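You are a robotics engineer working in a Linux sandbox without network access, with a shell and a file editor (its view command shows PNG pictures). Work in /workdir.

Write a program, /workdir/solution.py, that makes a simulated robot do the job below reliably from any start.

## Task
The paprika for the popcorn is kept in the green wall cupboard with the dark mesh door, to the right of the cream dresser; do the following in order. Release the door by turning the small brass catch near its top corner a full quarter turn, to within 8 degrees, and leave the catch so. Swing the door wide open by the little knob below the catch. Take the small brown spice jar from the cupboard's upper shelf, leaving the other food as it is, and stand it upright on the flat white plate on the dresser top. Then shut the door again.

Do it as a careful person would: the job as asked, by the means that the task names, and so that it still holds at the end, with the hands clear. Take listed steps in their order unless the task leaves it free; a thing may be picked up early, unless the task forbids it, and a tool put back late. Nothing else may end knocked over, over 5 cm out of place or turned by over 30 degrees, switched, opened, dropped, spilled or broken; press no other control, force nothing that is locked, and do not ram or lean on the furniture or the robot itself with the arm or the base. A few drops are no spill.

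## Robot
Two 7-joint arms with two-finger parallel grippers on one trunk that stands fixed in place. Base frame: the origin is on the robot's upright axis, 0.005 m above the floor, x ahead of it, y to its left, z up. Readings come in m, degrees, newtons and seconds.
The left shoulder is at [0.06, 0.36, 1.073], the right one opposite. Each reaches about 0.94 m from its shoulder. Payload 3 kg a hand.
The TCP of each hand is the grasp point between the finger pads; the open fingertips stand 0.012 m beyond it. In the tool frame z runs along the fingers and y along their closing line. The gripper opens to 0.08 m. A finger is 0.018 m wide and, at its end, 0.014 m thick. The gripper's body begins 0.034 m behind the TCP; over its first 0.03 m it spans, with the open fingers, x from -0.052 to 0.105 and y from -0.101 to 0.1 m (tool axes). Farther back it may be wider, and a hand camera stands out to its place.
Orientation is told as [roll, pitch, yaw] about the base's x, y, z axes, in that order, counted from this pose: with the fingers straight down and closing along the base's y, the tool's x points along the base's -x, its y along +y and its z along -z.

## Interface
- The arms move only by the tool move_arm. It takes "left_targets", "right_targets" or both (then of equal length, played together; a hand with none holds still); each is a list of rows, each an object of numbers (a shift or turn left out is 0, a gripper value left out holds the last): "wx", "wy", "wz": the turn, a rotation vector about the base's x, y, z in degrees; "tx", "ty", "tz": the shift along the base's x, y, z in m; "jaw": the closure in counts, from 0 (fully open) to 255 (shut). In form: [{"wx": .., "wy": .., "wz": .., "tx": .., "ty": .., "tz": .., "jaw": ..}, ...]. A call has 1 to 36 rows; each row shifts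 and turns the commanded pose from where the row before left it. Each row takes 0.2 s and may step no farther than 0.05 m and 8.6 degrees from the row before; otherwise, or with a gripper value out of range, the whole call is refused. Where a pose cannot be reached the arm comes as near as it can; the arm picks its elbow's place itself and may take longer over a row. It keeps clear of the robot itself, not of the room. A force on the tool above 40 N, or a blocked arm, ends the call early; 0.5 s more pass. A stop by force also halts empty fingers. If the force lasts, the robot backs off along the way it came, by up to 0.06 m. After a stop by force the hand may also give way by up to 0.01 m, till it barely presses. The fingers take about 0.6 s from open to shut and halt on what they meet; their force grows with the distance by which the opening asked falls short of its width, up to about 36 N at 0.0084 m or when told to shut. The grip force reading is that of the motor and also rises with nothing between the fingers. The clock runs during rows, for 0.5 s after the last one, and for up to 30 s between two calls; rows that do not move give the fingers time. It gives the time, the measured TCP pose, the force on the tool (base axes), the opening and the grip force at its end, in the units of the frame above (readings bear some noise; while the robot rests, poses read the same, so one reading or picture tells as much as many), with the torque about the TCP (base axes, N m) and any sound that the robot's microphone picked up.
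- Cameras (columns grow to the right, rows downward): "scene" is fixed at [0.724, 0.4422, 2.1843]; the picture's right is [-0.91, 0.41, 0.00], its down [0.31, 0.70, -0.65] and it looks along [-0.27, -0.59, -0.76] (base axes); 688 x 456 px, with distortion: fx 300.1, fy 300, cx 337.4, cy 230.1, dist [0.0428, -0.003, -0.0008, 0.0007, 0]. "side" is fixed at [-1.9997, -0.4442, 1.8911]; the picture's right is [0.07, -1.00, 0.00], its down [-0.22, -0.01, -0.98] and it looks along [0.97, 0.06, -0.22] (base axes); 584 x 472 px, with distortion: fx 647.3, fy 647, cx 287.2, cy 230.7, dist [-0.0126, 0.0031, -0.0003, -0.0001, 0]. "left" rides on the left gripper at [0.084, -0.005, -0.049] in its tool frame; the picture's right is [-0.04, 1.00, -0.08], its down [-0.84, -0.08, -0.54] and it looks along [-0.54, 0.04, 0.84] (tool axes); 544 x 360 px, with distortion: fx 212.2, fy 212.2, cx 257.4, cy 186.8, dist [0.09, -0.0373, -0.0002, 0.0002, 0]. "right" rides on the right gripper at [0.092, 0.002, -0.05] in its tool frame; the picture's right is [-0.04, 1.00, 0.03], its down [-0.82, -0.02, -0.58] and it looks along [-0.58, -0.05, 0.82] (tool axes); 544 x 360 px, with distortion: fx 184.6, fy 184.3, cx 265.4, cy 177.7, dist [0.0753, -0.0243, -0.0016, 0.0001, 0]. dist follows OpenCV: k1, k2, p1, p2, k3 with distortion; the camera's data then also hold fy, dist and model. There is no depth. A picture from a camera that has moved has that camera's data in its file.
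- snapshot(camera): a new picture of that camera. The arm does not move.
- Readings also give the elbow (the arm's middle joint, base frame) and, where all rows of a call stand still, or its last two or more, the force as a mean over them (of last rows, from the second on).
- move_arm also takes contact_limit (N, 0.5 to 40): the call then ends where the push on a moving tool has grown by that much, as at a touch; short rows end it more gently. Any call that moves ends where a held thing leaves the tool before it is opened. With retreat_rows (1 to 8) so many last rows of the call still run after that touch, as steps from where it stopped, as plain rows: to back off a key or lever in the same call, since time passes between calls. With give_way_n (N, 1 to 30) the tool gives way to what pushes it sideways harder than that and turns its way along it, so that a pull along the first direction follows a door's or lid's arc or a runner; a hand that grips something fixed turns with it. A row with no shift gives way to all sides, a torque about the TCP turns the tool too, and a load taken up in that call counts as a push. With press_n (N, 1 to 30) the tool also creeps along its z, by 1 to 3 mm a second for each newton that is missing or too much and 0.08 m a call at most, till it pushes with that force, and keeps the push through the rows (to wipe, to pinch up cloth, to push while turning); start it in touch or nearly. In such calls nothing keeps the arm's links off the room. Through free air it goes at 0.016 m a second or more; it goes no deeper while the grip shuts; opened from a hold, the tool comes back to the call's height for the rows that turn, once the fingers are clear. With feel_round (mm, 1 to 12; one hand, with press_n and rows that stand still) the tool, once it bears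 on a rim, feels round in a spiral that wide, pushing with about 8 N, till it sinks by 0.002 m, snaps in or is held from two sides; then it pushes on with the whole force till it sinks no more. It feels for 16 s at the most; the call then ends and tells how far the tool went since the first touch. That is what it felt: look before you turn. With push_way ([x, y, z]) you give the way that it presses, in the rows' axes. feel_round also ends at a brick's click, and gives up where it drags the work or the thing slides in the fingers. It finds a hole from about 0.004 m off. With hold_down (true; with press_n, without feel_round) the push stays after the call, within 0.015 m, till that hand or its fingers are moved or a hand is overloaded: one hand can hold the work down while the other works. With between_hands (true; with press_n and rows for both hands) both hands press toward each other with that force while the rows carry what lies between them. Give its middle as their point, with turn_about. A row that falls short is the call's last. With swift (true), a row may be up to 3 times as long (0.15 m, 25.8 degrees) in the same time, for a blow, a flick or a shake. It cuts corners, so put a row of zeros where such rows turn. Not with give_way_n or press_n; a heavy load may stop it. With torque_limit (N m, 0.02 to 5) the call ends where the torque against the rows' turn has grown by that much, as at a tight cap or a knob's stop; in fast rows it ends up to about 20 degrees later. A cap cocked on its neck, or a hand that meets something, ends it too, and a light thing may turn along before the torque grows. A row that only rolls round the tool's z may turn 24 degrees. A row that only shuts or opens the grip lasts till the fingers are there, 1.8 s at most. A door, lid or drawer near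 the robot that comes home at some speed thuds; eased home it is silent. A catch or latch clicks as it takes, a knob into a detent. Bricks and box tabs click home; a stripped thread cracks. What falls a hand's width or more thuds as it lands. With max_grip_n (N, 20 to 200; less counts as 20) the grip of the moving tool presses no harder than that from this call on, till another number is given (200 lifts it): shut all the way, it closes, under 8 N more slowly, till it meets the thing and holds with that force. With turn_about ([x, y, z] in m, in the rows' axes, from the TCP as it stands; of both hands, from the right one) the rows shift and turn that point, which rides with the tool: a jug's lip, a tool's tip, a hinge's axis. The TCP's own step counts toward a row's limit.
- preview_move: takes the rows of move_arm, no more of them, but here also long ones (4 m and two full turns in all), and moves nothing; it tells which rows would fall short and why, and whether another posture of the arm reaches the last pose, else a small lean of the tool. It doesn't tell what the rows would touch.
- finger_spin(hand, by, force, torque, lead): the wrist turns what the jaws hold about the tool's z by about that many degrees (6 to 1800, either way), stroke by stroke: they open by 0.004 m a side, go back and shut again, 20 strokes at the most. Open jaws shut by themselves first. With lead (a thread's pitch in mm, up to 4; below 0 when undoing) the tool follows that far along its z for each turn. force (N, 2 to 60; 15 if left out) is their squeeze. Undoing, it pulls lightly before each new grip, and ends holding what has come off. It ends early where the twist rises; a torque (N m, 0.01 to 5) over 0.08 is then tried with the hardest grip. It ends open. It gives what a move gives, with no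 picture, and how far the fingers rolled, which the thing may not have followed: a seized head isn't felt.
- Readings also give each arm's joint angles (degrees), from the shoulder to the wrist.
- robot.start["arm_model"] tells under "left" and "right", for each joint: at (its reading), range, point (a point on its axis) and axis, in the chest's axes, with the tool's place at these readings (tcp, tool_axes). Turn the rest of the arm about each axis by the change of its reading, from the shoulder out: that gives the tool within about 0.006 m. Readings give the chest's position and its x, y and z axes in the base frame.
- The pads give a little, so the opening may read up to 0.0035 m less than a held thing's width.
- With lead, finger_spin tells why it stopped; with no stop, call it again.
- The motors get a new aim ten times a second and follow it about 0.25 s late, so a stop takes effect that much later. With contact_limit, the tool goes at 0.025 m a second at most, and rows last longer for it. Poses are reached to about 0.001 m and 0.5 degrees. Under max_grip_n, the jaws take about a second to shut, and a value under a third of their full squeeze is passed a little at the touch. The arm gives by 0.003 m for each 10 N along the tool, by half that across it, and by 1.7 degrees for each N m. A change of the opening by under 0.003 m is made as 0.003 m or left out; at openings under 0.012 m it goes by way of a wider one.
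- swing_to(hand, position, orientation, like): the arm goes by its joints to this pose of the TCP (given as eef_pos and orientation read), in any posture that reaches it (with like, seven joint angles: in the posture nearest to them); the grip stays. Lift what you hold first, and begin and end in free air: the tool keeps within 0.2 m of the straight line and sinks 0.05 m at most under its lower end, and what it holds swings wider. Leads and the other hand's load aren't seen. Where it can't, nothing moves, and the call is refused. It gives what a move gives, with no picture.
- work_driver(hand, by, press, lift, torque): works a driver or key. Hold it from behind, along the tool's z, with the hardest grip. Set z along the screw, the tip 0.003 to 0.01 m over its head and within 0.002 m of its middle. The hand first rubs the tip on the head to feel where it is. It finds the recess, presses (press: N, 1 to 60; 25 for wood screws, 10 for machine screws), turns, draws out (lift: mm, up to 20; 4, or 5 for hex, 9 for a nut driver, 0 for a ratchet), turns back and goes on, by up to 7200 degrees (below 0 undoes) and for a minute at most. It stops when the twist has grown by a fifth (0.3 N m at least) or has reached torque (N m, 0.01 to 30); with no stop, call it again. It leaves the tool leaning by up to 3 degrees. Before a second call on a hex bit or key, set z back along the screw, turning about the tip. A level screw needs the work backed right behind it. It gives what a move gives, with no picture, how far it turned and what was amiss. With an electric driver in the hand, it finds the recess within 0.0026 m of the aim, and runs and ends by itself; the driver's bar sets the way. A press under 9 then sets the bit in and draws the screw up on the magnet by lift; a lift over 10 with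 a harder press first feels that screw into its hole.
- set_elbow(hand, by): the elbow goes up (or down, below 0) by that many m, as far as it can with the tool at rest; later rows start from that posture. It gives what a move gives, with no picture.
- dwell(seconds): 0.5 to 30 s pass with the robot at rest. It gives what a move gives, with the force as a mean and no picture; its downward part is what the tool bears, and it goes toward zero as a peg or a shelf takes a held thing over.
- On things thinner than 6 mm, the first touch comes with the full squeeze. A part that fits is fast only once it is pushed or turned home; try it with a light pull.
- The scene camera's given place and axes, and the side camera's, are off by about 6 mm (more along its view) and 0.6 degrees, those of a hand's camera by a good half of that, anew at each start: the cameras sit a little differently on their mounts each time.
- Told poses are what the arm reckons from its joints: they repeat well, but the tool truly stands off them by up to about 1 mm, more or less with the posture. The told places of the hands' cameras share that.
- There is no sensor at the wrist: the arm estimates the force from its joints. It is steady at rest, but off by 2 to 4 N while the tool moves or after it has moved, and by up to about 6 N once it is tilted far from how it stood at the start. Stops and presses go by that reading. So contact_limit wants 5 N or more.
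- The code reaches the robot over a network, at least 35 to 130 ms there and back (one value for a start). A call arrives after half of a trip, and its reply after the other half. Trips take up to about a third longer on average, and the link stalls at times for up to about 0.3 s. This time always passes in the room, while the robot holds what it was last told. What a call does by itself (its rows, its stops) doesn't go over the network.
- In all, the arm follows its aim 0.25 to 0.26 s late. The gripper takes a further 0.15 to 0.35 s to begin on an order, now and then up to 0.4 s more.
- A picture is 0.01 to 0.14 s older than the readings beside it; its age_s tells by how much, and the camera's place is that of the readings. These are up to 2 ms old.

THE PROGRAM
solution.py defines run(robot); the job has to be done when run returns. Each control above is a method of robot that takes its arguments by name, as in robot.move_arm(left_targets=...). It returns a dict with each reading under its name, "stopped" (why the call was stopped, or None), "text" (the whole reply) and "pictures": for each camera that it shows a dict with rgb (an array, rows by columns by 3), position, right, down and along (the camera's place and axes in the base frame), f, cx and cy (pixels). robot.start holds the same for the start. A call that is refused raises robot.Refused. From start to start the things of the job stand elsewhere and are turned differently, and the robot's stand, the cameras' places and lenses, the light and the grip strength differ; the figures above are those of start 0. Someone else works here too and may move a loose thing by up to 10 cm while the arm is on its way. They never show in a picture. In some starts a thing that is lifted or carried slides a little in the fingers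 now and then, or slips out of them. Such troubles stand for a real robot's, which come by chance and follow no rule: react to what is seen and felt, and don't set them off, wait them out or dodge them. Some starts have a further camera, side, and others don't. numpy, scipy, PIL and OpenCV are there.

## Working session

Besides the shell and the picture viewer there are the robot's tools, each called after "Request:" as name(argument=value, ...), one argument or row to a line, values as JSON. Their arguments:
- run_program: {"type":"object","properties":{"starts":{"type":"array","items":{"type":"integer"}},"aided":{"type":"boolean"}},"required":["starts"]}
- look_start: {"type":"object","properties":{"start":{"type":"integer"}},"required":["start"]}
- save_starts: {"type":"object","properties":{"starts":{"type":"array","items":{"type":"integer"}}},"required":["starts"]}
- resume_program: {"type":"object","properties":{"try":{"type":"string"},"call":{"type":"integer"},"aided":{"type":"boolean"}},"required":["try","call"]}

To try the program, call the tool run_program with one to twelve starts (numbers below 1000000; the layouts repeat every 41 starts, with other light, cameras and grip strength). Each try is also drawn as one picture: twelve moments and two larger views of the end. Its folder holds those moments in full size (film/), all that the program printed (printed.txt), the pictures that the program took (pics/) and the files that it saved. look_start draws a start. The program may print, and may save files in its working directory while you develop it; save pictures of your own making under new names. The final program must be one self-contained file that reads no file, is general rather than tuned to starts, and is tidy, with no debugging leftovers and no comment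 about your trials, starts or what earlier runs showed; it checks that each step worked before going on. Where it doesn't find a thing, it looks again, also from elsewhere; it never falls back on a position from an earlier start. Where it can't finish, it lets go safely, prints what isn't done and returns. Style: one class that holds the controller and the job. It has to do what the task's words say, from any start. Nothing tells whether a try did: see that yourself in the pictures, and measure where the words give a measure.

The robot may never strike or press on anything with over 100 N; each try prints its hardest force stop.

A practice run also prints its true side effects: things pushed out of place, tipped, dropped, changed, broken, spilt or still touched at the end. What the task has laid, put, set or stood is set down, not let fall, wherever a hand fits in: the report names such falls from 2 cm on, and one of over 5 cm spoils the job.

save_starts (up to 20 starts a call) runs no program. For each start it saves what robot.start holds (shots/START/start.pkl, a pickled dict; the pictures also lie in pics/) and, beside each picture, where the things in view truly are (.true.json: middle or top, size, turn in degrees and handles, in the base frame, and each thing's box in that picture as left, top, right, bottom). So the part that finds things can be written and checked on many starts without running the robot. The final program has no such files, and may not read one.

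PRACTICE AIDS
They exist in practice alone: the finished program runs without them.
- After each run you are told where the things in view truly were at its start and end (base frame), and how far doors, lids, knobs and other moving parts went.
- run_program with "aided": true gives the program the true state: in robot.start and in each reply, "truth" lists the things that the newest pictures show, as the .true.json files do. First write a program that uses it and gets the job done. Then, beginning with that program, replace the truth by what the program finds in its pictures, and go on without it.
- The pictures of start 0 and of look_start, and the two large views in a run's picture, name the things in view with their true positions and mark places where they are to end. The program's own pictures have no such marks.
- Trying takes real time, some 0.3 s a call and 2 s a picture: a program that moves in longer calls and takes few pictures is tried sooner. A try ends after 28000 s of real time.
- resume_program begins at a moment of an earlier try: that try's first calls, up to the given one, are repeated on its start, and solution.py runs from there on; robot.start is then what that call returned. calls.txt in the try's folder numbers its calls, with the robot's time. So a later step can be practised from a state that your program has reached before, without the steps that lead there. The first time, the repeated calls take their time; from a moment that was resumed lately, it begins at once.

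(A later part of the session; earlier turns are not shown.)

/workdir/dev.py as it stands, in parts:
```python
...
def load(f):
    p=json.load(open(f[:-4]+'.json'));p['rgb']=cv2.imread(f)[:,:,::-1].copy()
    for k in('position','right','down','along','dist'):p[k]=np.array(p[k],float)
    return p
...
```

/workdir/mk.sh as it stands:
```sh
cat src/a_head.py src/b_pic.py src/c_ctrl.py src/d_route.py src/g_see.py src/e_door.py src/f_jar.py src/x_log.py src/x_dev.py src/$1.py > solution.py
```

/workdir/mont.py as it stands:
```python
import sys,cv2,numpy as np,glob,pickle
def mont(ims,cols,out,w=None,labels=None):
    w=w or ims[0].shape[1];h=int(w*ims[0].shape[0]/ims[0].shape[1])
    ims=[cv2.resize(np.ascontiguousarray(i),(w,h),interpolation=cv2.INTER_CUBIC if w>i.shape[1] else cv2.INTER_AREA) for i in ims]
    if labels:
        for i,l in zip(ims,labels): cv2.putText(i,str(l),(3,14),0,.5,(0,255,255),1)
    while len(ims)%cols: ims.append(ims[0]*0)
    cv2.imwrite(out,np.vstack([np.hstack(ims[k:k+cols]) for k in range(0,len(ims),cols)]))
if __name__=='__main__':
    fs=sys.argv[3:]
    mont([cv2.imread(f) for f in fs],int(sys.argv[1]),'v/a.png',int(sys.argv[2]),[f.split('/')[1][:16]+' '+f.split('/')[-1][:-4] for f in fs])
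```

View /workdir/runs/087_start124/film.png

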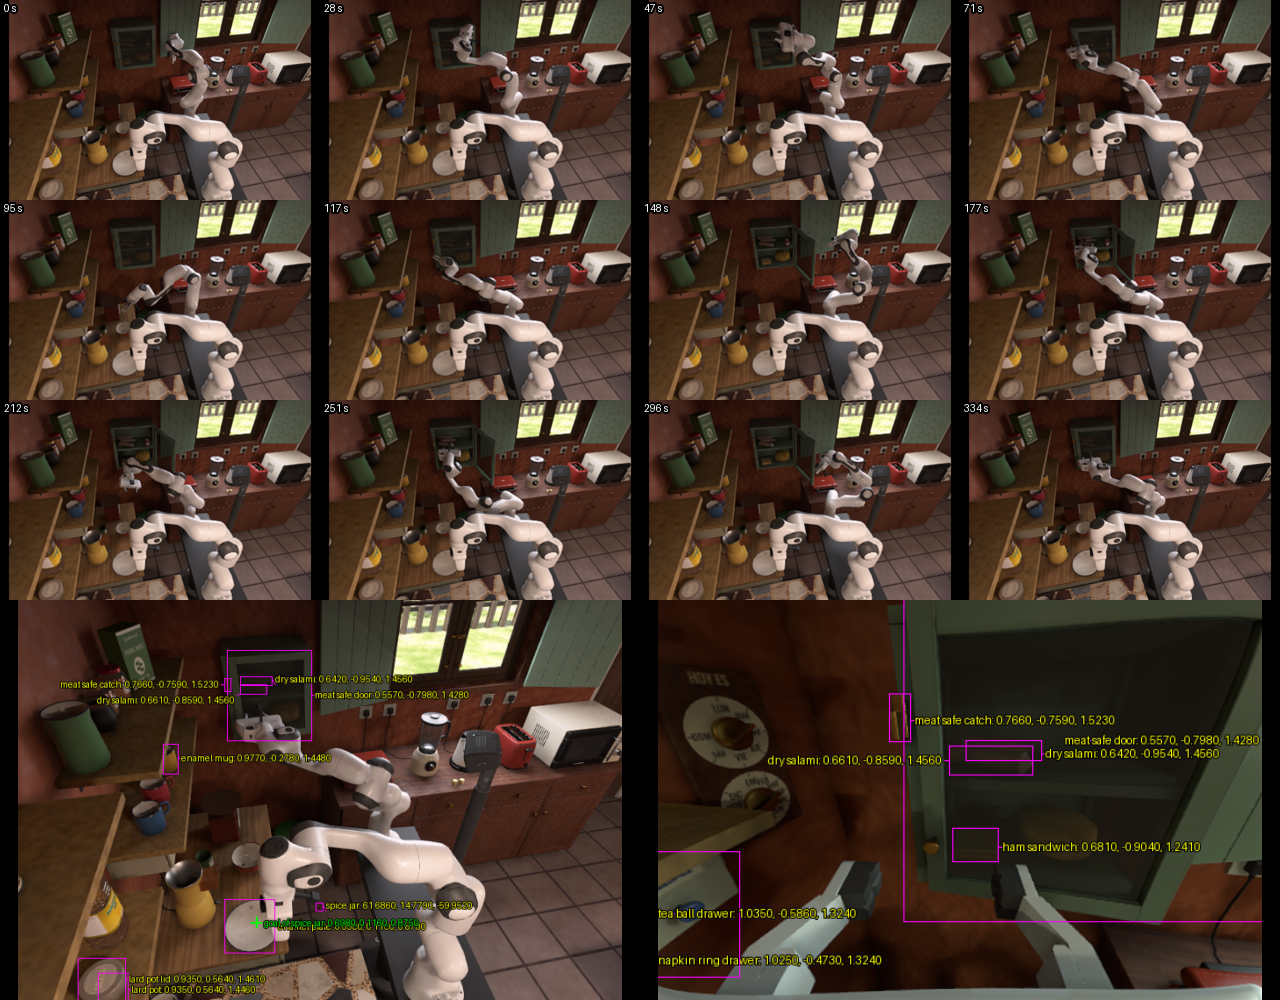

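```bash
cd /workdir && ls runs/087_start124 runs/087_start124/pics | tr '\n' ' '; grep -v '^ *$' runs/087_start124/printed.txt | cut -c1-220 | sed -n '50,140p'
```

```text
runs/087_start124: calls.txt film film.png log.pkl pics printed.txt snap00V.pkl snap01V.pkl snap02V.pkl snap03C.pkl snap04C.pkl snap05A.pkl snap06A.pkl snap07S.pkl snap08S.pkl snap09J.pkl snap10J.pkl snap11J.pkl snap12H.pkl snap13H.pkl snap14S.pkl snap15S.pkl snap16S.pkl snap17S.pkl snap18S.pkl snap19A.pkl snap20A.pkl snap21W.pkl solution.py  runs/087_start124/pics: 000_left.json 000_left.png 000_right.json 000_right.png 000_scene.json 000_scene.png 000_side.json 000_side.png 004_right.json 004_right.png 006_right.json 006_right.png 009_right.json 009_right.png 024_right.json 024_right.png 031_right.json 031_right.png 049_right.json 049_right.png 065_right.json 065_right.png 083_right.json 083_right.png 085_right.json 085_right.png 099_right.json 099_right.png 101_right.json 101_right.png 104_right.json 104_right.png 108_right.json 108_right.png 111_right.json 111_right.png 117_right.json 117_right.png 119_right.json 119_right.png 121_right.json 121_right.png 123_right.json 123_right.png 126_right.json 126_right.png 141_right.json 141_right.png 155_right.json 155_right.png 162_right.json 162_right.png   44 move_ [11,10] t136.4 p[0.2134,-0.4638,1.3274] q[-18,-84,-31,149,29,85,-24] F[5.6,1.5,-1.2] T[-0.07,-0.02,-0.3] g0.0253 [90.0, 105.0] stopped in row 11 (right hand): the force on the tool changed by as much as was as
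  45 move_ [3] t138.8 p[0.2128,-0.4642,1.3284] q[-18,-84,-31,148,29,85,-24] F[1.5,2.9,-1.3] T[-0.03,-0.18,-0.43] g0.0545 [90.0, 104.9]
  46 move_ [3] t140.0 p[0.1916,-0.4971,1.359] q[-15,-80,-34,140,27,89,-23] F[2,4.5,-1.5] T[-0.02,-0.22,-0.51] g0.0545 [90.0, 104.9]
door_angle [104.9    0.82] 105.0
  48 move_ [3] t142.8 p[0.1915,-0.4969,1.359] q[-15,-80,-34,140,27,89,-23] F[1.9,4.6,-1.5] T[-0.02,-0.19,-0.5] g0.08 [90.0, 104.9]
find_way 3.8
  49 move_ [15] t147.6 p[0.0391,-0.6888,1.4891] q[-38,-61,-29,111,-5,77,-17] F[1.6,0.2,-0.5] T[0.1,-0.02,-0.1] g0.08 [90.0, 104.9]
  50 move_ [14] t151.1 p[-0.234,-0.7385,1.5528] q[-59,-38,-40,87,-24,72,2] F[2.3,-2.6,-2.3] T[0.11,0.04,-0.17] g0.08 [90.0, 104.9]
  51 move_ [14] t154.6 p[-0.3213,-0.7265,1.4768] q[-64,-11,-56,70,-25,94,-3] F[0.7,-2.2,1.6] T[0.26,-0.03,0.04] g0.08 [90.0, 104.9]
  52 move_ [14] t158.1 p[-0.3138,-0.8044,1.5334] q[-61,-8,-74,71,37,76,-24] F[-0.9,-1.3,-1.4] T[0.07,0,0.25] g0.08 [90.0, 104.9]
  53 move_ [14] t161.6 p[-0.3419,-0.7347,1.6476] q[-63,-21,-66,73,50,58,-28] F[0.1,-2.6,-0.1] T[0.03,0.08,0.1] g0.08 [90.0, 104.9]
  54 move_ [12] t164.6 p[-0.2452,-0.6653,1.7332] q[-83,-29,-37,76,33,52,-38] F[-1.3,-2.4,-0.3] T[0.1,0.21,0.28] g0.08 [90.0, 104.9]
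  55 move_ [12] t167.7 p[0.0678,-0.5637,1.831] q[-96,-41,1,76,8,52,-60] F[-0.6,-3.2,1.3] T[0.1,0.23,0.19] g0.08 [90.0, 104.9]
  56 move_ [12] t170.7 p[0.4127,-0.5189,1.7585] q[-112,-47,40,73,-15,55,-82] F[0.1,-1.7,1.3] T[0.12,0.18,0.21] g0.08 [90.0, 104.9]
  57 move_ [12] t173.7 p[0.6297,-0.6305,1.5438] q[-136,-51,74,71,-25,59,-103] F[0.8,-2,1.9] T[0.13,0.11,0.06] g0.08 [90.0, 104.9]
  58 set_e [-0.028619165935096388] t174.9 p[0.6301,-0.631,1.5433] q[-140,-60,66,71,-9,56,-110] F[-0.9,-3.7,0.9] T[0.04,0.11,0.12] g0.08 [90.0, 104.9]
  59 move_ [4] t176.3 p[0.6469,-0.6884,1.5146] q[-147,-58,72,68,-11,54,-115] F[0,-1.5,-0.4] T[-0.06,0.21,0.21] g0.08 [90.0, 104.9]
  60 move_ [1] t177.1 p[0.6465,-0.6888,1.5145] q[-147,-58,72,68,-11,54,-115] F[-0.2,-3,-0.8] T[-0.11,0.23,0.2] g0.08 [90.0, 104.9]
  62 move_ [5] t178.8 p[0.524,-0.7064,1.513] q[-122,-53,56,107,-12,20,-123] F[1.6,-2.2,-0.6] T[-0.01,0.08,-0.02] g0.08 [90.0, 104.9]
fit_jar [ 0.0804 -0.0436  0.0222  0.812 ]
spot_jar [ 0.0804 -0.0436  0.0222]
plan_way_in 0.0229 [ 0.9648 -0.02   -0.2624] [   9.   76. -139.   63.   32.   93. -136.]
find_way 4.4
  64 move_ [15] t186.2 p[0.5305,-0.4868,1.6834] q[-82,-40,40,99,-4,12,-132] F[0.5,-0.9,-0.7] T[-0.03,-0.11,-0.05] g0.08 [90.0, 104.9]
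  65 move_ [15] t189.8 p[0.5053,-0.4102,1.7624] q[-45,-27,25,91,9,4,-144] F[0.5,0.8,-1.0] T[0,-0.17,-0.3] g0.08 [90.0, 104.9]
  66 move_ [15] t193.4 p[0.2139,-0.2882,1.9042] q[-7,-41,8,79,21,18,-161] F[0.7,2.9,0.9] T[0.12,-0.03,-0.56] g0.08 [90.0, 104.9]
  67 move_ [15] t197.1 p[0.1148,-0.1364,1.9003] q[27,-34,13,65,42,39,-155] F[1.8,0.7,1.3] T[-0.18,-0.12,-0.17] g0.08 [90.0, 104.9]
  68 move_ [15] t200.8 p[0.209,0.0273,1.6779] q[54,-22,-8,84,78,82,-146] F[2.9,-1.1,2.2] T[-0.37,-0.1,0.09] g0.08 [90.0, 104.9]
  69 move_ [15] t204.5 p[0.2346,-0.011,1.573] q[69,-8,-24,107,133,137,-138] F[0.9,-4.5,2.7] T[-0.37,0.02,-0.26] g0.08 [90.0, 104.9]
  70 move_ [15] t208.2 p[0.5152,-0.0936,1.375] q[52,20,-50,102,128,147,-137] F[1.8,-2.2,2.8] T[-0.5,-0.19,-0.06] g0.08 [90.0, 104.9]
  71 move_ [14] t211.7 p[0.6271,-0.3197,1.2676] q[48,35,-89,89,87,130,-144] F[1.1,0.8,0.4] T[-0.08,-0.04,0.01] g0.08 [90.0, 104.9]
  72 move_ [14] t215.1 p[0.5729,-0.6299,1.3608] q[33,56,-120,72,55,108,-141] F[1.4,0.8,-1.4] T[-0.05,-0.1,0.02] g0.08 [90.0, 104.9]
  73 move_ [14] t218.5 p[0.4716,-0.7364,1.5026] q[10,75,-137,63,29,92,-135] F[0.7,-5.1,0.8] T[0.18,0.13,-0.14] g0.08 [90.0, 104.9]
true jar [ 0.0812 -0.0461  0.2686] [-0.0028 -0.0503  0.1017] 0
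fit_jar [ 0.0817 -0.0436  0.0225  0.8411]
plan_way_in 0.0233 [ 0.9638 -0.02   -0.266 ] [   9.   76. -139.   63.   32.   92. -136.]
  75 move_ [2,12] t220.7 p[0.4702,-0.7641,1.4978] q[8,75,-135,62,29,89,-133] F[1,-3.4,1.3] T[0.13,0.26,-0.11] g0.08 [90.0, 104.9]
true jar [ 0.0812 -0.0461  0.2686] [-0.0052 -0.0341  0.0788] 0
fit_jar [ 0.0817 -0.0443  0.0224  0.8311]
plan_way_in 0.0237 [ 0.9632 -0.02   -0.2681] [   9.   76. -139.   63.   33.   92. -137.]
  77 move_ [4,12] t223.4 p[0.4643,-0.7999,1.4959] q[5,74,-133,61,28,86,-132] F[0.5,-3.1,1.6] T[0.17,0.24,-0.1] g0.08 [90.0, 104.9]
true jar [ 0.0812 -0.0461  0.2686] [-0.01   -0.0145  0.0482] 0
fit_jar [ 0.0818 -0.0447  0.0224  0.8224]
plan_way_in 0.0240 [ 0.9631 -0.02   -0.2686] [   9.   76. -139.   63.   33.   92. -137.]
  79 move_ [3,12] t226.3 p[0.4465,-0.8418,1.4848] q[0,72,-130,57,30,87,-135] F[0.1,-2.6,0.7] T[0.19,0.19,-0.02] g0.08 [90.0, 104.9]
  80 move_ [3] t228.4 p[0.4463,-0.8416,1.4852] q[0,72,-130,58,30,86,-135] F[0.1,-3.7,1.0] T[0.25,0.14,-0.1] g0.0435 [90.0, 104.9]
  81 move_ [1,12] t229.6 p[0.4461,-0.8414,1.5] q[-2,68,-129,52,29,89,-135] F[0.7,-6.2,-1.0] T[0.16,0.23,-0.32] g0.0435 [90.0, 104.9]
grip_jar level 0.58
true jar [ 0.0803 -0.045   0.2836] [-0.0072 -0.0001  0.004 ] 0
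fit_held_jar 0.45 foot [-0.0014  0.0019  0.0001] swing 2
draw_jar True level 0.60 foot [ 0.0808 -0.0427  0.2421]
  83 move_ [2,12] t232.4 p[0.4567,-0.8112,1.5041] q[-1,73,-134,54,27,89,-134] F[0.8,-4.7,1.5] T[0.21,-0.04,-0.11] g0.0435 [90.0, 104.9]
  84 move_ [4,12] t234.3 p[0.4654,-0.7766,1.5041] q[3,76,-136,58,24,90,-133] F[-0.7,-6.5,1.7] T[0.06,-0.07,-0.18] g0.0124 [90.0, 104.9] heard: crash stopped in row 3 (right hand): the held thing left the tool; the comman
At 234 s: heard: crash
At 234 s: stopped in row 3 (right hand): the held thing left the tool; the commanded pose is now the measured one
true jar [ 62.4359  10.2644 -61.1604] [-69.2313 -26.1248 -47.8677] 15
fit_held_jar 0.25 foot [ 0.0089 -0.0064  0.0026] swing 10
draw_jar False level 0.60 foot [0.1005 0.0145 0.2461]
  86 move_ [3] t236.5 p[0.4656,-0.7771,1.5037] q[3,76,-136,58,24,90,-133] F[-0.9,-6.5,2.2] T[0.1,-0.11,-0.17] g0.0798 [90.0, 104.9]
  87 move_ [3,12] t238.9 p[0.4716,-0.7344,1.5082] q[8,76,-137,59,23,93,-134] F[-0.1,-6.2,0.8] T[0.1,0.07,-0.2] g0.0798 [90.0, 104.9]
  88 move_ [3] t240.1 p[0.4716,-0.7344,1.5083] q[8,76,-137,59,23,93,-134] F[-0.1,-6.1,0.7] T[0.08,0.08,-0.19] g0.0798 [90.0, 104.9]
  89 move_ [7] t242.2 p[0.6462,-0.6886,1.5145] q[19,81,-134,67,37,60,-136] F[-0.8,-3.3,0.3] T[0.02,0.09,0.1] g0.0798 [90.0, 104.9]
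  91 move_ [5] t244.1 p[0.5231,-0.7063,1.513] q[38,79,-128,104,54,31,-165] F[0.4,-3.2,-0.7] T[-0.07,0.12,0.13] g0.0798 [90.0, 104.9]
fit_jar [ 0.0086 -0.098   0.0181  0.3221]
spot_jar None
  93 move_ [3] t245.8 p[0.5959,-0.7564,1.5104] q[18,79,-130,75,42,53,-143] F[-1.3,-3.2,1.0] T[0.17,0.15,0.2] g0.0798 [90.0, 104.9]
fit_jar [ 0.0156 -0.0875  0.0202  0.3078]
spot_jar None
  95 move_ [5] t248.7 p[0.5125,-0.7555,1.4942] q[46,58,-115,106,72,8,-196] F[1,0,-0.7] T[-0.02,-0.07,0.01] g0.0798 [90.0, 104.9]
fit_jar [ 0.0079 -0.0935  0.0194  0.2978]
spot_jar None
  97 move_ [5] t250.9 p[0.6159,-0.6494,1.5019] q[32,86,-131,88,31,44,-137] F[-0.2,-5.3,0.8] T[-0.07,0.19,0.12] g0.0798 [90.0, 104.9]
fit_jar [ 0.0055 -0.0949  0.018   0.3573]
spot_jar None
Not done: stand the jar on the plate (no jar stands on the upper shelf).
  99 move_ [3] t253.4 p[0.6154,-0.6501,1.5013] q[32,86,-130,89,31,44,-137] F[0.8,-2.6,1.4] T[0.09,0.17,0.06] g0.0798 [90.0, 104.9]
  100 move_ [3] t255.0 p[0.6153,-0.6501,1.5013] q[32,86,-130,89,31,44,-137] F[0.7,-2.6,1.3] T[0.08,0.17,0.07] g0.0547 [90.0, 104.9]
find_way 3.9
  101 move_ [10] t262.7 p[0.6609,-0.6846,1.3761] q[39,65,-114,84,54,62,-114] F[0.7,0.1,0.0] T[0.07,0,-0.03] g0.0547 [90.0, 104.9]
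  102 move_ [9] t265.1 p[0.7415,-0.4557,1.308] q[51,50,-104,80,72,85,-84] F[-0.7,1.3,-1.2] T[0.05,-0.34,-0.2] g0.0547 [90.0, 104.9]
  103 set_e [0.060939834647098505] t266.5 p[0.742,-0.4562,1.3073] q[54,27,-83,82,43,68,-76] F[-1,1.1,-1.1] T[0,-0.38,-0.15] g0.0547 [90.0, 104.9]
  104 move_ [15] t270.9 p[0.6246,-0.0024,1.4145] q[60,11,-49,83,87,82,-90] F[2.8,0.6,-0.8] T[-0.02,0.01,0.06] g0.0547 [90.0, 104.9]
  105 move_ [16] t274.7 p[0.3228,-0.0031,1.7568] q[70,-8,-34,64,91,80,-91] F[2.8,-2,0.6] T[-0.15,-0.2,0.04] g0.0547 [90.0, 104.9]
  106 move_ [15] t279.1 p[0.2647,-0.21,1.8781] q[58,-24,-24,57,64,63,-75] F[3,1.3,-0.1] T[-0.1,0.03,0.08] g0.0547 [90.0, 104.9]
  107 move_ [15] t282.9 p[0.0889,-0.4205,1.8805] q[29,-50,-14,69,46,57,-56] F[3.4,2.5,-0.4] T[-0.09,-0.26,-0.2] g0.0547 [90.0, 104.9]
  108 move_ [15] t286.6 p[0.1488,-0.4918,1.634] q[6,-70,-24,104,30,78,-42] F[1.2,3.8,0.5] T[-0.16,-0.13,-0.48] g0.0547 [90.0, 104.9]
  109 move_ [15] t290.4 p[0.1216,-0.4771,1.314] q[-20,-86,-36,140,20,106,-32] F[2.1,3.9,-0.7] T[-0.18,-0.2,-0.23] g0.0547 [90.0, 104.9]
  110 move_ [4] t291.8 p[0.1685,-0.4617,1.3079] q[-27,-87,-35,150,29,95,-26] F[0.6,3,-0.5] T[-0.14,-0.22,-0.51] g0.0547 [90.0, 104.9]
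door_angle [105.8    0.75] 105.0
  112 move_ [7,12] t295.8 p[0.2148,-0.4624,1.3284] q[-22,-80,-30,148,33,88,-26] F[-0.3,3.9,-2.4] T[-0.07,-0.44,-0.74] g0.0547 [90.0, 104.9]
  113 move_ [3] t297.6 p[0.215,-0.4634,1.3277] q[-22,-80,-30,148,33,88,-26] F[3.2,-0.7,-1.0] T[-0.05,-0.32,-0.48] g0.0253 [90.0, 105.0]
```

```bash
cd /workdir && python - <<'EOF'
import pickle
L=pickle.load(open('runs/087_start124/log.pkl','rb'))
for n,k,a in L:
    if 225<a['time_s']<238: print(n,a['time_s'],a['right_finger_gap'],a['right_gripper_force'],a['right_wrist_force'],a['right_wrist_torque'],a['stopped'])
EOF
cat runs/086_start124/printed.txt; ls runs/086_start124/pics/*.png | xargs -n1 basename | tr '\n' ' '; sed -n '75,125p' runs/086_start124/calls.txt | cut -c1-160
```

```text
move_arm 226.3 0.08 0.2 [0.1, -2.6, 0.7] [0.19, 0.19, -0.02] None
move_arm 228.4 0.0435 41.5 [0.1, -3.7, 1.0] [0.25, 0.14, -0.1] None
move_arm 229.6 0.0435 41.8 [0.7, -6.2, -1.0] [0.16, 0.23, -0.32] None
move_arm 232.4 0.0435 41.6 [0.8, -4.7, 1.5] [0.21, -0.04, -0.11] None
move_arm 234.3 0.0124 0.1 [-0.7, -6.5, 1.7] [0.06, -0.07, -0.18] stopped in row 3 (right hand): the held thing left the tool; the commanded pose is now the measured one
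move_arm 236.5 0.0798 0.0 [-0.9, -6.5, 2.2] [0.1, -0.11, -0.17] None
Not done: stand the jar on the plate (the arm can't reach the jar without touching the cupboard).
000_left.png 000_right.png 000_scene.png 000_side.png 004_right.png 006_right.png 009_right.png 032_right.png 039_right.png 053_right.png 068_right.png 085_right.png 087_right.png 110_right.png 113_right.png 115_right.png 119_right.png 121_right.png 125_right.png 127_right.png 131_right.png 133_right.png 137_right.png 139_right.png 154_right.png 167_right.png 174_right.png 75 237.2 s move_arm
76 241.0 s move_arm
77 244.8 s move_arm
78 248.7 s move_arm
79 252.3 s move_arm
80 256.1 s move_arm
81 257.1 s set_elbow
82 259.3 s move_arm
83 259.4 s snapshot
84 261.7 s move_arm
85 263.8 s move_arm
86 263.9 s snapshot
87 265.5 s move_arm
88 265.6 s snapshot
89 279.8 s move_arm
90 281.6 s move_arm
91 281.7 s snapshot
92 283.5 s move_arm
93 283.6 s snapshot
94 295.0 s move_arm
95 296.6 s move_arm
96 296.7 s snapshot
97 298.4 s move_arm
98 298.5 s snapshot
99 313.0 s move_arm
100 314.7 s move_arm
101 314.7 s snapshot
102 316.4 s move_arm
103 316.5 s snapshot
104 329.8 s move_arm
105 331.5 s move_arm
106 331.6 s snapshot
107 334.0 s move_arm
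108 334.1 s snapshot
109 345.6 s move_arm
110 347.2 s move_arm
111 356.7 s move_arm
112 360.5 s move_arm
113 366.3 s move_arm
114 370.7 s move_arm
115 374.3 s move_arm
116 378.0 s move_arm
117 381.7 s move_arm
118 385.3 s move_arm
119 389.0 s move_arm
120 392.6 s move_arm
121 392.7 s snapshot
122 396.8 s move_arm
123 398.9 s move_arm
124 401.3 s move_arm
125 403.7 s move_arm
```

```bash
cd /workdir && python mont.py 4 380 runs/086_start124/pics/{085,087,110,113}_right.png runs/087_start124/pics/{085,099,101,104,108,111,117,119}_right.png && sed -n '40,84p' runs/086_start124/calls.txt | tr '\n' ';'
```

```text
40 128.5 s move_arm;41 130.9 s move_arm;42 133.2 s move_arm;43 135.7 s move_arm;44 138.0 s move_arm;45 140.2 s move_arm;46 142.4 s move_arm;47 145.0 s move_arm;48 147.4 s move_arm;49 148.6 s move_arm;50 148.7 s snapshot;51 151.5 s move_arm;52 156.7 s move_arm;53 160.3 s move_arm;54 163.9 s move_arm;55 167.7 s move_arm;56 171.3 s move_arm;57 175.1 s move_arm;58 178.5 s move_arm;59 182.1 s move_arm;60 185.7 s move_arm;61 189.1 s move_arm;62 189.9 s move_arm;63 189.9 s snapshot;64 191.6 s move_arm;65 191.7 s snapshot;66 200.3 s move_arm;67 204.1 s move_arm;68 208.4 s move_arm;69 212.8 s move_arm;70 216.6 s move_arm;71 220.3 s move_arm;72 225.3 s move_arm;73 229.0 s move_arm;74 233.3 s move_arm;75 237.2 s move_arm;76 241.0 s move_arm;77 244.8 s move_arm;78 248.7 s move_arm;79 252.3 s move_arm;80 256.1 s move_arm;81 257.1 s set_elbow;82 259.3 s move_arm;83 259.4 s snapshot;84 261.7 s move_arm;
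```

View /workdir/v/a.png

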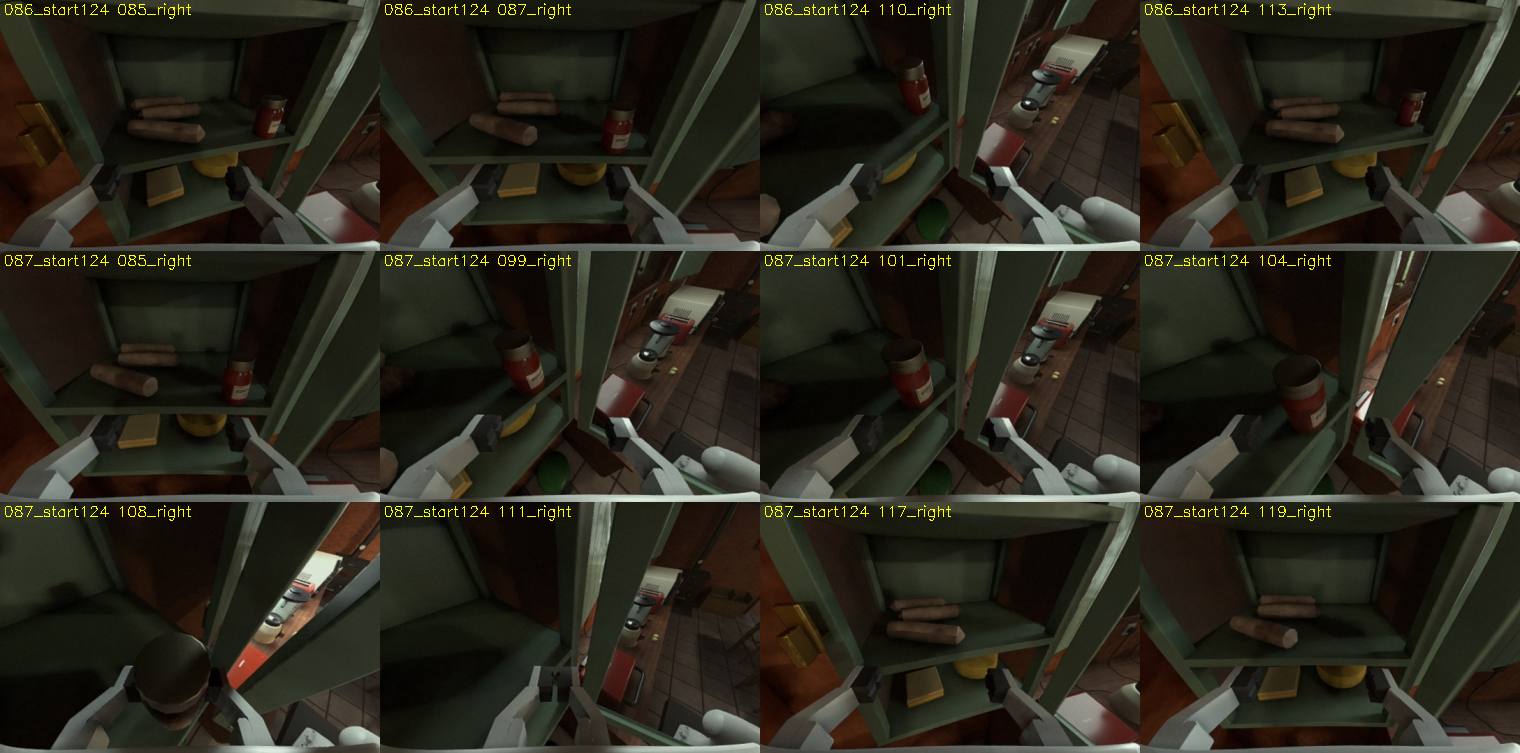

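```bash
cd /workdir && cat src/x_dev.py; for f in 13 11 10 8; do echo "--- $f"; cat src/x_t$f.py; done; cat src/g_see.py | sed -n '/def survey_shelf/,/def see_jar/p'
```

```text
class Dev(PaprikaJob):
    n=0
    def look(s,camera='right'):
        import sys
        v=super().look(camera);names=[];f=sys._getframe(1)
        while f: names.append(f.f_code.co_name);f=f.f_back
        tags=dict(find_cupboard='V',see_catch='C',stroke_door='A',survey_shelf='S',see_jar='J',see_held_jar='H',find_plate='P',leave_jar='E',withdraw='W')
        tag=next((tags[n] for n in names if n in tags),'X')
        pic={k:x for k,x in v.items() if k not in('log','hand','axes','told')};pic['rgb']=v['rgb'].astype(np.uint8);pic['position']=v['told'][0]
        pickle.dump(dict(pic=pic,cam=camera,s={k:x for k,x in s.reading.items() if k!='pictures'},truth=s.robot.all,state={k:getattr(s,k) for k in('hinge','axes','mount','door','jar','held','jar_size','food')}),open(f'snap{s.n:02d}{tag}.pkl','wb'));s.n+=1
        if tag in'JH' and s.robot.truth: t=s.robot.truth['spice jar'];print('true jar',s.to_cupboard(np.array(t['centre'])),(np.array(t['centre'])-s.pose()[0])@s.pose()[1],t.get('tilt'))
        return v
def logged(name,show):
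    f=getattr(PaprikaJob,name)
    def g(s,*a,**k):
        r=f(s,*a,**k);print(name,show(s,r));return r
    setattr(Dev,name,g)
for n_,f_ in dict(spot_door=lambda s,r:r[1].round(2),fit_cupboard=lambda s,r:f'{r:.2f} {s.hinge} {s.mount*1000}',catch_angle=lambda s,r:np.round(r,2),door_angle=lambda s,r:f'{np.round(r,2)} {s.door:.1f}',
    spot_jar=lambda s,r:r,fit_jar=lambda s,r:np.r_[r],spot_plate=lambda s,r:f'{r[1]:.2f} {r[0]}',fit_held_jar=lambda s,r:f'{r[2]:.2f} foot {r[0]-s.held[0]} swing {np.degrees(np.arccos(r[1]@s.held[1])):.0f}',
    plan_way_in=lambda s,r:r is not None and f'{s.clearance(r).min():.4f} {tool_poses(r[-1])[1][0,2]} {np.degrees(r[0]).round()}',find_way=lambda s,r:r and s.effort(r[0])[-1].round(1)).items(): logged(n_,f_)
logged('draw_jar',lambda s,r:f'{r} level {-s.held[0]@s.held[1]/s.jar_size[1]:.2f} foot {s.held_feet(s.joints())[0]}')
logged('plan_way_back',lambda s,r:r is not None and f'{s.held_feet(r[-1])[0]} {s.clearance(r).min():.4f}')
logged('put_back',lambda s,r:s.jar)
logged('grip_jar',lambda s,r:r and f'level {-s.held[0]@s.held[1]/s.jar_size[1]:.2f}')
--- 13
def resumed(robot,i,snap):
    sp=Spy(robot);sp.start=pickle.load(open(f'/workdir/shots/{i}/start.pkl','rb'));j=Dev(sp);j.reading=robot.start;j.aim=j.pose()
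    j.__dict__.update(pickle.load(open('/workdir/runs/'+snap,'rb'))['state']);return j
def run(robot):
    j=Dev(Spy(robot)) if robot.start['time_s']<1 else resumed(robot,13,'074_start13/snap08S.pkl')
    def jar(tag):
        if j.food is None: return
        j.look();t=j.robot.truth['spice jar'];print('JAR',tag,j.to_cupboard(np.array(t['centre'])),(t['centre']-j.pose()[0])@j.pose()[1],t.get('tilt'),j.gap(),j.pose()[1][2])
    for n in('reach_jar','draw_jar','set_gap'):
        def g(*a,f=getattr(j,n),n=n):
            r=f(*a);jar(n);return r
        setattr(j,n,g)
    j.run() if robot.start['time_s']<1 else j.attempt('jar',j.move_jar)
    print(' '*2500)
--- 11
def run(robot):
    import pickle
    j=PaprikaJob(robot);j.find_cupboard()
    q0=np.radians([27.7,-30.6,41,164.1,-41.1,68.4,-144.7]);j.travel(q0[None]);L=[];odd=0
    def go(by):
        a=j.reading;b=robot.set_elbow(hand='right',by=float(by));j.note(b);j.aim=j.pose()
        L.append([by,a['right_elbow'][2],b['right_elbow'][2],a['right_joint angles'][0],b['right_joint angles'][0],b['time_s']-a['time_s']])
        if b['right_joint angles'][0]>55 or any('reach' in k for k in b): print(np.round(L[-1],4),[k[:22] for k in b if 'reach' in k]);return True
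    for k in range(90):
        if go(j.rng.uniform(-.17,.016) if k%2 else j.rng.uniform(-.03,.016)) or go(1.379-j.reading['right_elbow'][2]):
            odd+=1
            if odd>4: break
            j.travel(q0[None])
    pickle.dump(L,open('elb.pkl','wb'));print(len(L),odd)
--- 10
def resumed(robot,i,snap):
    sp=Spy(robot);sp.start=pickle.load(open(f'/workdir/shots/{i}/start.pkl','rb'));j=Dev(sp);j.reading=robot.start;j.aim=j.pose()
    j.__dict__.update(pickle.load(open('/workdir/runs/'+snap,'rb'))['state']);return j
def run(robot):
    j=resumed(robot,19,'026_start19/snap09J.pkl');GRASPS[:]=[(.5,.012,.004,.72,0)]
    def jar(tag):
        j.look();t=j.robot.truth['spice jar'];print('JAR',tag,j.to_cupboard(np.array(t['centre'])),(t['centre']-j.pose()[0])@j.pose()[1],t['tilt'],j.gap(),j.pose()[1][2],j.held)
    for n in('reach_jar','lift_jar','back_out','carry_to','see_held_jar','lower_jar','leave_jar','set_gap'):
        def g(*a,f=getattr(j,n),n=n):
            r=f(*a);jar(n);return r
        setattr(j,n,g)
    global FIRM_GRIP
    FIRM_GRIP=1,1;j.survey_shelf=lambda:0
    j.take_jar() and j.stand_jar()
    print(' '*2500)
--- 8
def resumed(robot,i):
    import json
    sp=Spy(robot);sp.start=pickle.load(open(f'/workdir/shots/{i}/start.pkl','rb'));j=Dev(sp);j.reading=robot.start;j.aim=j.pose()
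    t={x['name']:x for x in json.load(open(f'/workdir/shots/{i}/pics/000_scene.true.json'))['things']};h=np.array(t['meat safe door']['pivot']);v=np.array(t['meat safe catch']['pivot'])-h
    j.hinge,j.axes=h,turn('z',np.degrees(np.arctan2(v[1],v[0])-np.arctan2(-0.0205,0.407)));j.door=104.5;return j
def run(robot):
    j=resumed(robot,5);p0,R0=j.pose();ahead=unit(R0[:,2]*[1,1,0])
    def jar():
        j.robot.snapshot(camera='right');t=j.robot.truth['spice jar'];return np.array(t['centre']),t['tilt']
    c,_=jar()
    for short in(0.016,0.021,0.025,0.028,0.031):
        j.play([(np.r_[c[:2],p0[2]-0.008]-short*ahead,R0)],0.005);j.set_gap(0.055)
        j.set_gap(0,20);g=j.gap();j.shift(-0.012*ahead,0.003);g2=j.gap();j.set_gap(0.06);c1,tilt=jar()
        print('PINCH',short,g,g2,(c1-c)@ahead,(c1-c)@R0[:,1],tilt);c=c1
    print(' '*2500)
    def survey_shelf(self):
        """Find the jar and the other food on the upper shelf, in two views from different places."""
        views = []
        for eye, target in SHELF_VIEWS:
            views += self.look_from(*self.to_base([eye, target]))
            jar = self.spot_jar(views[-2:], *SHELF_RANGE, SHELF_TOP) if len(views) > 1 else None
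            if jar is not None:
                self.jar = np.r_[jar, JAR_HEIGHT * jar[2]]
                self.map_food(views[-2:])
                return
        raise RuntimeError("no jar stands on the upper shelf")

    def see_jar(self):
```

```bash
cd /workdir && sed -e "s#resumed(robot,13,'074_start13/snap08S.pkl')#resumed(robot,124,'087_start124/snap08S.pkl')#" src/x_t13.py > src/x_t14.py && sh mk.sh x_t14 && tail -12 solution.py | head -5
```

```text
    j.__dict__.update(pickle.load(open('/workdir/runs/'+snap,'rb'))['state']);return j
def run(robot):
    j=Dev(Spy(robot)) if robot.start['time_s']<1 else resumed(robot,124,'087_start124/snap08S.pkl')
    def jar(tag):
        if j.food is None: return
```

Request:
save_starts(
  starts=[124],
)

```text
shots/124: start.pkl, pics/000_scene.true.json, pics/000_right.true.json, pics/000_left.true.json, pics/000_side.true.json
```

Request:
resume_program(
  try="086_start124",
  call=84,
  aided=true,
)

```text
start 124: the program ran to its end; ended at 468 s after 79 calls; force stops 0; side effects: none; picture: runs/089_start124/film.png
truly, at the start (base frame, m): meat safe catch middle [0.75, -0.761, 1.508], turned to -0.0 degrees (shut 0.0, open 90.0); meat safe door middle [0.557, -0.798, 1.428], turned to 0.0 degrees (shut 0.0, open 105.0); spice jar middle [0.446, -0.844, 1.477], turned -140.0 degrees; enamel plate middle [0.698, 0.116, 0.878], turned 5.0 degrees; cheese wheel middle [0.498, -0.979, 1.261], turned 171.0 degrees; grater crank middle [0.685, 0.497, 0.956], turned to 0.0 degrees (shut 0.0, open 360.0); sandwich press lid middle [0.032, -0.828, 0.951], turned to -0.0 degrees (shut 0.0, open 100.0); left shutter middle [0.089, -0.99, 1.658], turned to 166.0 degrees (shut 0.0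, open 170.0); lard pot middle [0.935, 0.564, 1.446], turned -85.0 degrees; lard pot lid middle [0.935, 0.564, 1.461], turned -85.0 degrees; sandwich press plug middle [-0.022, -1.129, 1.148], turned -175.0 degrees
truly, at the end (base frame, m): meat safe catch middle [0.766, -0.759, 1.523], turned to 90.0 degrees (shut 0.0, open 90.0); meat safe door middle [0.303, -0.619, 1.428], turned to 105.0 degrees (shut 0.0, open 105.0); spice jar middle [0.407, -0.886, 1.477], turned -133.0 degrees; enamel plate middle [0.698, 0.116, 0.878], turned 5.0 degrees; dry salami middle [0.661, -0.859, 1.456], turned 158.0 degrees; dry salami middle [0.642, -0.954, 1.456], turned -177.0 degrees; dry salami middle [0.674, -1.03, 1.456], turned -168.0 degrees; ham sandwich middle [0.681, -0.904, 1.241]; cheese wheel middle [0.498, -0.979, 1.261], turned 171.0 degrees; grater crank middle [0.685, 0.497, 0.956], turned to 0.0 degrees (shut 0.0, open 360.0); lard pot middle [0.935, 0.564, 1.446], turned -85.0 degrees; lard pot lid middle [0.935, 0.564, 1.461], turned -85.0 degrees
truly, parts that move: meat safe catch turns from 0 (shut) to 90 (open) degrees: -0 at the start, -0 to 90 on the way, 90 at the end; meat safe door turns from 0 (shut) to 105 (open) degrees: 0 at the start, 0 to 105 on the way, 105 at the end; grater crank turns from 0 (shut) to 360 (open) degrees: 0 at the start, 0 to 0 on the way, 0 at the end; sandwich press lid turns from 0 (shut) to 100 (open) degrees: -0 at the start, -0 to -0 on the way, -0 at the end; left shutter turns from 0 (shut) to 170 (open) degrees: 166 at the start, 166 to 166 on the way, 166 at the end; toothpick drawer slides from 0 (shut) to 122 (open) mm: 0 at the start, 0 to 0 on the way, 0 at the end; dial scale pan slides from 0 (shut)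 to 30 (open) mm: 0 at the start, 0 to 0 on the way, 0 at the end; piping drawer slides from 0 (shut) to 122 (open) mm: 0 at the start, 0 to 0 on the way, 0 at the end
```

```bash
cd /workdir && grep -v '^ *$' runs/089_start124/printed.txt | grep -v '^  [0-9]* \(move\|set_e\)' | cut -c1-170
```

```text
fit_jar [ 0.0372 -0.0859  0.0218  0.7639]
spot_jar [ 0.0372 -0.0859  0.0218]
plan_way_in 0.0065 [0.8558 0.5165 0.0288] [   9.   76. -136.   66.   12.   78. -171.]
find_way 0.6
true jar [ 0.0387 -0.0846  0.2686] [-0.041  -0.1213  0.1279] 0
fit_jar [ 0.0394 -0.0851  0.022   0.7757]
plan_way_in 0.0069 [0.8569 0.5144 0.0326] [  11.   77. -136.   70.   13.   72. -172.]
true jar [ 0.0387 -0.0846  0.2686] [-0.0582 -0.0858  0.0134] 0
fit_jar [ 0.0233 -0.0705  0.024   0.1266]
fit_jar [ 0.0059 -0.2255  0.0234  0.1947]
spot_jar None
JAR reach_jar [ 0.0387 -0.0846  0.2686] [-0.0582 -0.0858  0.0134] 0 0.08 [0.6184 0.688  0.3798]
JAR set_gap [ 0.0387 -0.0846  0.2686] [-0.0921 -0.14    0.1225] 0 0.08 [0.757  0.5863 0.2885]
fit_jar [ 0.0376 -0.0858  0.0218  0.7632]
spot_jar [ 0.0376 -0.0858  0.0218]
plan_way_in 0.0068 [0.8553 0.5172 0.0304] [   9.   77. -137.   68.   16.   76. -171.]
find_way 0.6
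true jar [ 0.0387 -0.0846  0.2686] [-0.048  -0.1104  0.1303] 0
fit_jar [ 0.0379 -0.0872  0.0217  0.7001]
plan_way_in 0.0073 [0.8609 0.5076 0.0347] [  12.   77. -136.   71.   13.   72. -171.]
true jar [ 0.0387 -0.0846  0.2686] [-0.059  -0.0838  0.0148] 0
fit_jar [ 0.0227 -0.0715  0.024   0.1188]
fit_jar [ 0.0053 -0.2242  0.024   0.2155]
spot_jar None
JAR reach_jar [ 0.0387 -0.0846  0.2686] [-0.059  -0.0838  0.0148] 0 0.08 [0.6639 0.6403 0.3863]
JAR set_gap [ 0.0387 -0.0846  0.2686] [-0.0791 -0.1364  0.1104] 0 0.08 [0.7593 0.5859 0.2832]
fit_jar [ 0.0386 -0.0844  0.022   0.7519]
spot_jar [ 0.0386 -0.0844  0.022 ]
plan_way_in 0.0065 [0.8498 0.5264 0.0277] [  11.   76. -136.   68.   13.   73. -171.]
find_way 0.6
true jar [ 0.0387 -0.0846  0.2686] [-0.0548 -0.1056  0.1324] 0
fit_jar [ 0.0384 -0.0874  0.0216  0.6721]
plan_way_in 0.0072 [0.8605 0.5084 0.0338] [  11.   77. -136.   71.   14.   70. -170.]
true jar [ 0.0387 -0.0846  0.2686] [-0.0629 -0.0799  0.0117] 0
fit_jar [ 0.0278 -0.0833  0.0206  0.1419]
fit_jar [ 0.0121 -0.2206  0.0223  0.2   ]
spot_jar None
JAR reach_jar [ 0.0387 -0.0846  0.2686] [-0.0629 -0.0799  0.0117] 0 0.08 [0.6455 0.6621 0.3807]
JAR set_gap [ 0.0387 -0.0846  0.2686] [-0.0705 -0.1279  0.1144] 0 0.08 [0.776  0.5852 0.2352]
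fit_jar [ 0.0385 -0.0849  0.022   0.7554]
spot_jar [ 0.0385 -0.0849  0.022 ]
plan_way_in 0.0036 [0.8291 0.5591 0.0074] [ 143.  -96.  -16.   81.   95.  102. -185.]
find_way None
find_way None
find_way None
find_way None
JAR reach_jar [ 0.0387 -0.0846  0.2686] [-0.0331  0.1379  0.1628] 0 0.08 [ 0.9973 -0.0621  0.0388]
JAR set_gap [ 0.0387 -0.0846  0.2686] [-0.0328  0.1381  0.1632] 0 0.08 [ 0.9973 -0.0624  0.0384]
fit_jar [ 0.0382 -0.0851  0.022   0.7657]
spot_jar [ 0.0382 -0.0851  0.022 ]
plan_way_in 0.0067 [0.8521 0.5224 0.0305] [  11.   77. -136.   70.   13.   70. -171.]
find_way 0.5
true jar [ 0.0387 -0.0846  0.2686] [-0.0686 -0.1105  0.1301] 0
fit_jar [ 0.0381 -0.0879  0.0214  0.5986]
plan_way_in 0.0074 [0.8625 0.505  0.0337] [  12.   77. -136.   71.   13.   71. -171.]
true jar [ 0.0387 -0.0846  0.2686] [-0.0603 -0.083   0.0135] 0
fit_jar [ 0.0241 -0.073   0.0215  0.1284]
fit_jar [ 0.0052 -0.225   0.0229  0.2228]
spot_jar None
JAR reach_jar [ 0.0387 -0.0846  0.2686] [-0.0603 -0.083   0.0135] 0 0.08 [0.66   0.6419 0.3903]
JAR set_gap [ 0.0387 -0.0846  0.2686] [-0.0778 -0.1401  0.1046] 0 0.08 [0.7478 0.5905 0.3035]
fit_jar [ 0.038  -0.0857  0.022   0.7627]
spot_jar [ 0.038  -0.0857  0.022 ]
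plan_way_in False
JAR reach_jar [ 0.0387 -0.0846  0.2686] [-0.0334  0.1382  0.1627] 0 0.08 [ 0.9972 -0.0646  0.0381]
Not done: jar (the arm can't reach the jar without touching the cupboard).
```

```bash
cd /workdir && sed -n '/def fit_jar/,/def spot_plate/p' src/g_see.py; ls runs/089_start124/pics/*.png | xargs -n1 basename | tr '\n' ' '
```

```text
    def fit_jar(self, views, near, level):
        """The (x, y, radius) with which the upright jar's outline matches best near a place, and how well."""
        def match(rows):
            feet = self.to_base(np.c_[rows[:, :2], np.full(len(rows), level)])
            return np.mean([jar_match(view, feet, rows[:, 2]) for view in views], 0)

        return self.best_of(match, [*(near - 0.015), JAR_RADII[0]], [*(near + 0.015), JAR_RADII[1]], 2000)

    def map_food(self, views):
        """Note the shelf's cells on which a ball as thick as a sausage shows no green in any view."""
        cells = np.dstack([SHELF_GRID, np.full(SHELF_GRID.shape[:2], SHELF_TOP)])
        ball = np.array([[0, 0, 0], [0, 0, .02], [-.014, 0, .02], [.014, 0, .02], [0, -.008, .032]])
        points = cells + ball[:, None, None]
        taken, judged = np.abs(cells[..., 0] - 0.208) < 0.172, np.zeros(cells.shape[:2], bool)
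        back_wall = self.to_base(np.linspace([0.08, -0.29, 0.33], [0.34, -0.29, 0.37], 40))
        for view in views:
            eye = self.to_cupboard(view["position"])
            rays = eye + np.multiply.outer(np.linspace(0.3, 1.4, 50), points - eye)
            colour, seen = colours({**view, "log": cv2.GaussianBlur(view["log"], (0, 0), 1.0)}, self.to_base(points))
            seen &= cylinder_distance(rays, self.jar).min(0) > 0.004
            taken &= (~seen | (colour @ RED > np.median(colours(view, back_wall)[0] @ RED) + 0.18)).all(0)
            judged |= seen.all(0)
        taken = ndimage.binary_opening(taken & judged, np.ones((3, 2)))
        self.food = ndimage.distance_transform_edt(~taken) * SHELF_CELL if taken.any() else np.ones(taken.shape)

    def survey_shelf(self):
        """Find the jar and the other food on the upper shelf, in two views from different places."""
        views = []
        for eye, target in SHELF_VIEWS:
            views += self.look_from(*self.to_base([eye, target]))
            jar = self.spot_jar(views[-2:], *SHELF_RANGE, SHELF_TOP) if len(views) > 1 else None
            if jar is not None:
                self.jar = np.r_[jar, JAR_HEIGHT * jar[2]]
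                self.map_food(views[-2:])
                return
        raise RuntimeError("no jar stands on the upper shelf")

    def see_jar(self):
        """Look at the jar again, and note its place if all of it shows. Tells whether it is still about there."""
        view = self.look()
        shown = project(view, self.jar_foot() + np.outer(np.linspace(0, 1.1, 8), self.jar[3] * UP))[1].mean()
        jar, match = self.fit_jar([view], self.jar[:2], SHELF_TOP)
        there = match >= shown * JAR_MATCH and (shown < 1 or np.abs(jar[:2] - self.jar[:2]).max() < 0.013)
        if not there:
            jar = self.spot_jar([view], *SHELF_RANGE, SHELF_TOP)
        if jar is not None and (shown == 1 or not there):
            change = np.r_[jar, JAR_HEIGHT * jar[2]] - self.jar
            self.jar = self.jar + change * (0.5 if np.abs(change).max() < JAR_SCATTER else 1)
        return there

    def jar_foot(self):
        return self.to_base(np.r_[self.jar[:2], SHELF_TOP])

    def fit_held_jar(self, view):
        """How the jar has slid and swung between the pads, by its lid. Gives its foot, its axis and the match."""
        def seats(rows):
            axis = Rotation.from_rotvec(rows[:, 2:] @ np.eye(3)[1:], degrees=True).apply(self.held[1])
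            return (ahead + rows[:, :1]) * np.cross(axis, [0, 1, 0]) - rows[:, 1:2] * axis, axis

        def match(rows):
            foot, axis = seats(rows)
            rim, _, outward = jar_outlines(view, position + foot @ rotation.T, axis @ rotation.T, self.jar_size[0])[2]
            (top, *sides), _ = colours(view, rim + np.multiply.outer([-0.3, -0.14, -0.06, 0.02], outward))
            deep, inner, outer = soft(np.linalg.norm(sides - top, axis=-1), 0.4)
            return (outer - np.maximum(deep, inner)).mean(1) - 0.1 * ((rows / [0.006, 1, 60, 30]) ** 2).sum(1)

        position, rotation, _ = view["hand"]
        ahead = self.held[0] @ np.cross(self.held[1], [0, 1, 0])
        best, score = self.best_of(match, [-0.008, 0.02, -30, -18], [0.008, 0.075, 30, 18], 12000)
        foot, axis = seats(best[None])
        return foot[0], axis[0], score

    def arm_mask(self, view):
        """An image that is 1 where the right arm or its load hides the room from a camera."""
        points, radii = self.bulk(self.joints())
        pixels, _ = project(view, points[0])
        depths = (points[0] - view["position"]) @ view["axes"][:, 2]
        mask = np.zeros((*view["rgb"].shape[:2], 1), np.uint8)
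        for k in np.flatnonzero(depths > 0.5 * np.linalg.norm(points[0] - view["position"], axis=1) + radii / 2):
            cv2.circle(mask, pixels[k].astype(int).tolist(), int(1.15 * view["f"] * radii[k] / depths[k]), 1, -1)
        return mask

    def spot_plate(self, view):
115_right.png 117_right.png 122_right.png 125_right.png 126_right.png 131_right.png 133_right.png 135_right.png 141_right.png 145_right.png 146_right.png 151_right.png 153_right.png 155_right.png 160_right.png 163_right.png 164_right.png 168_right.png 171_right.png 173_right.png 174_right.png 177_right.png 179_right.png 181_right.png 184_right.png 189_right.png 190_right.png 194_right.png 196_right.png 198_right.png 199_right.png 
```

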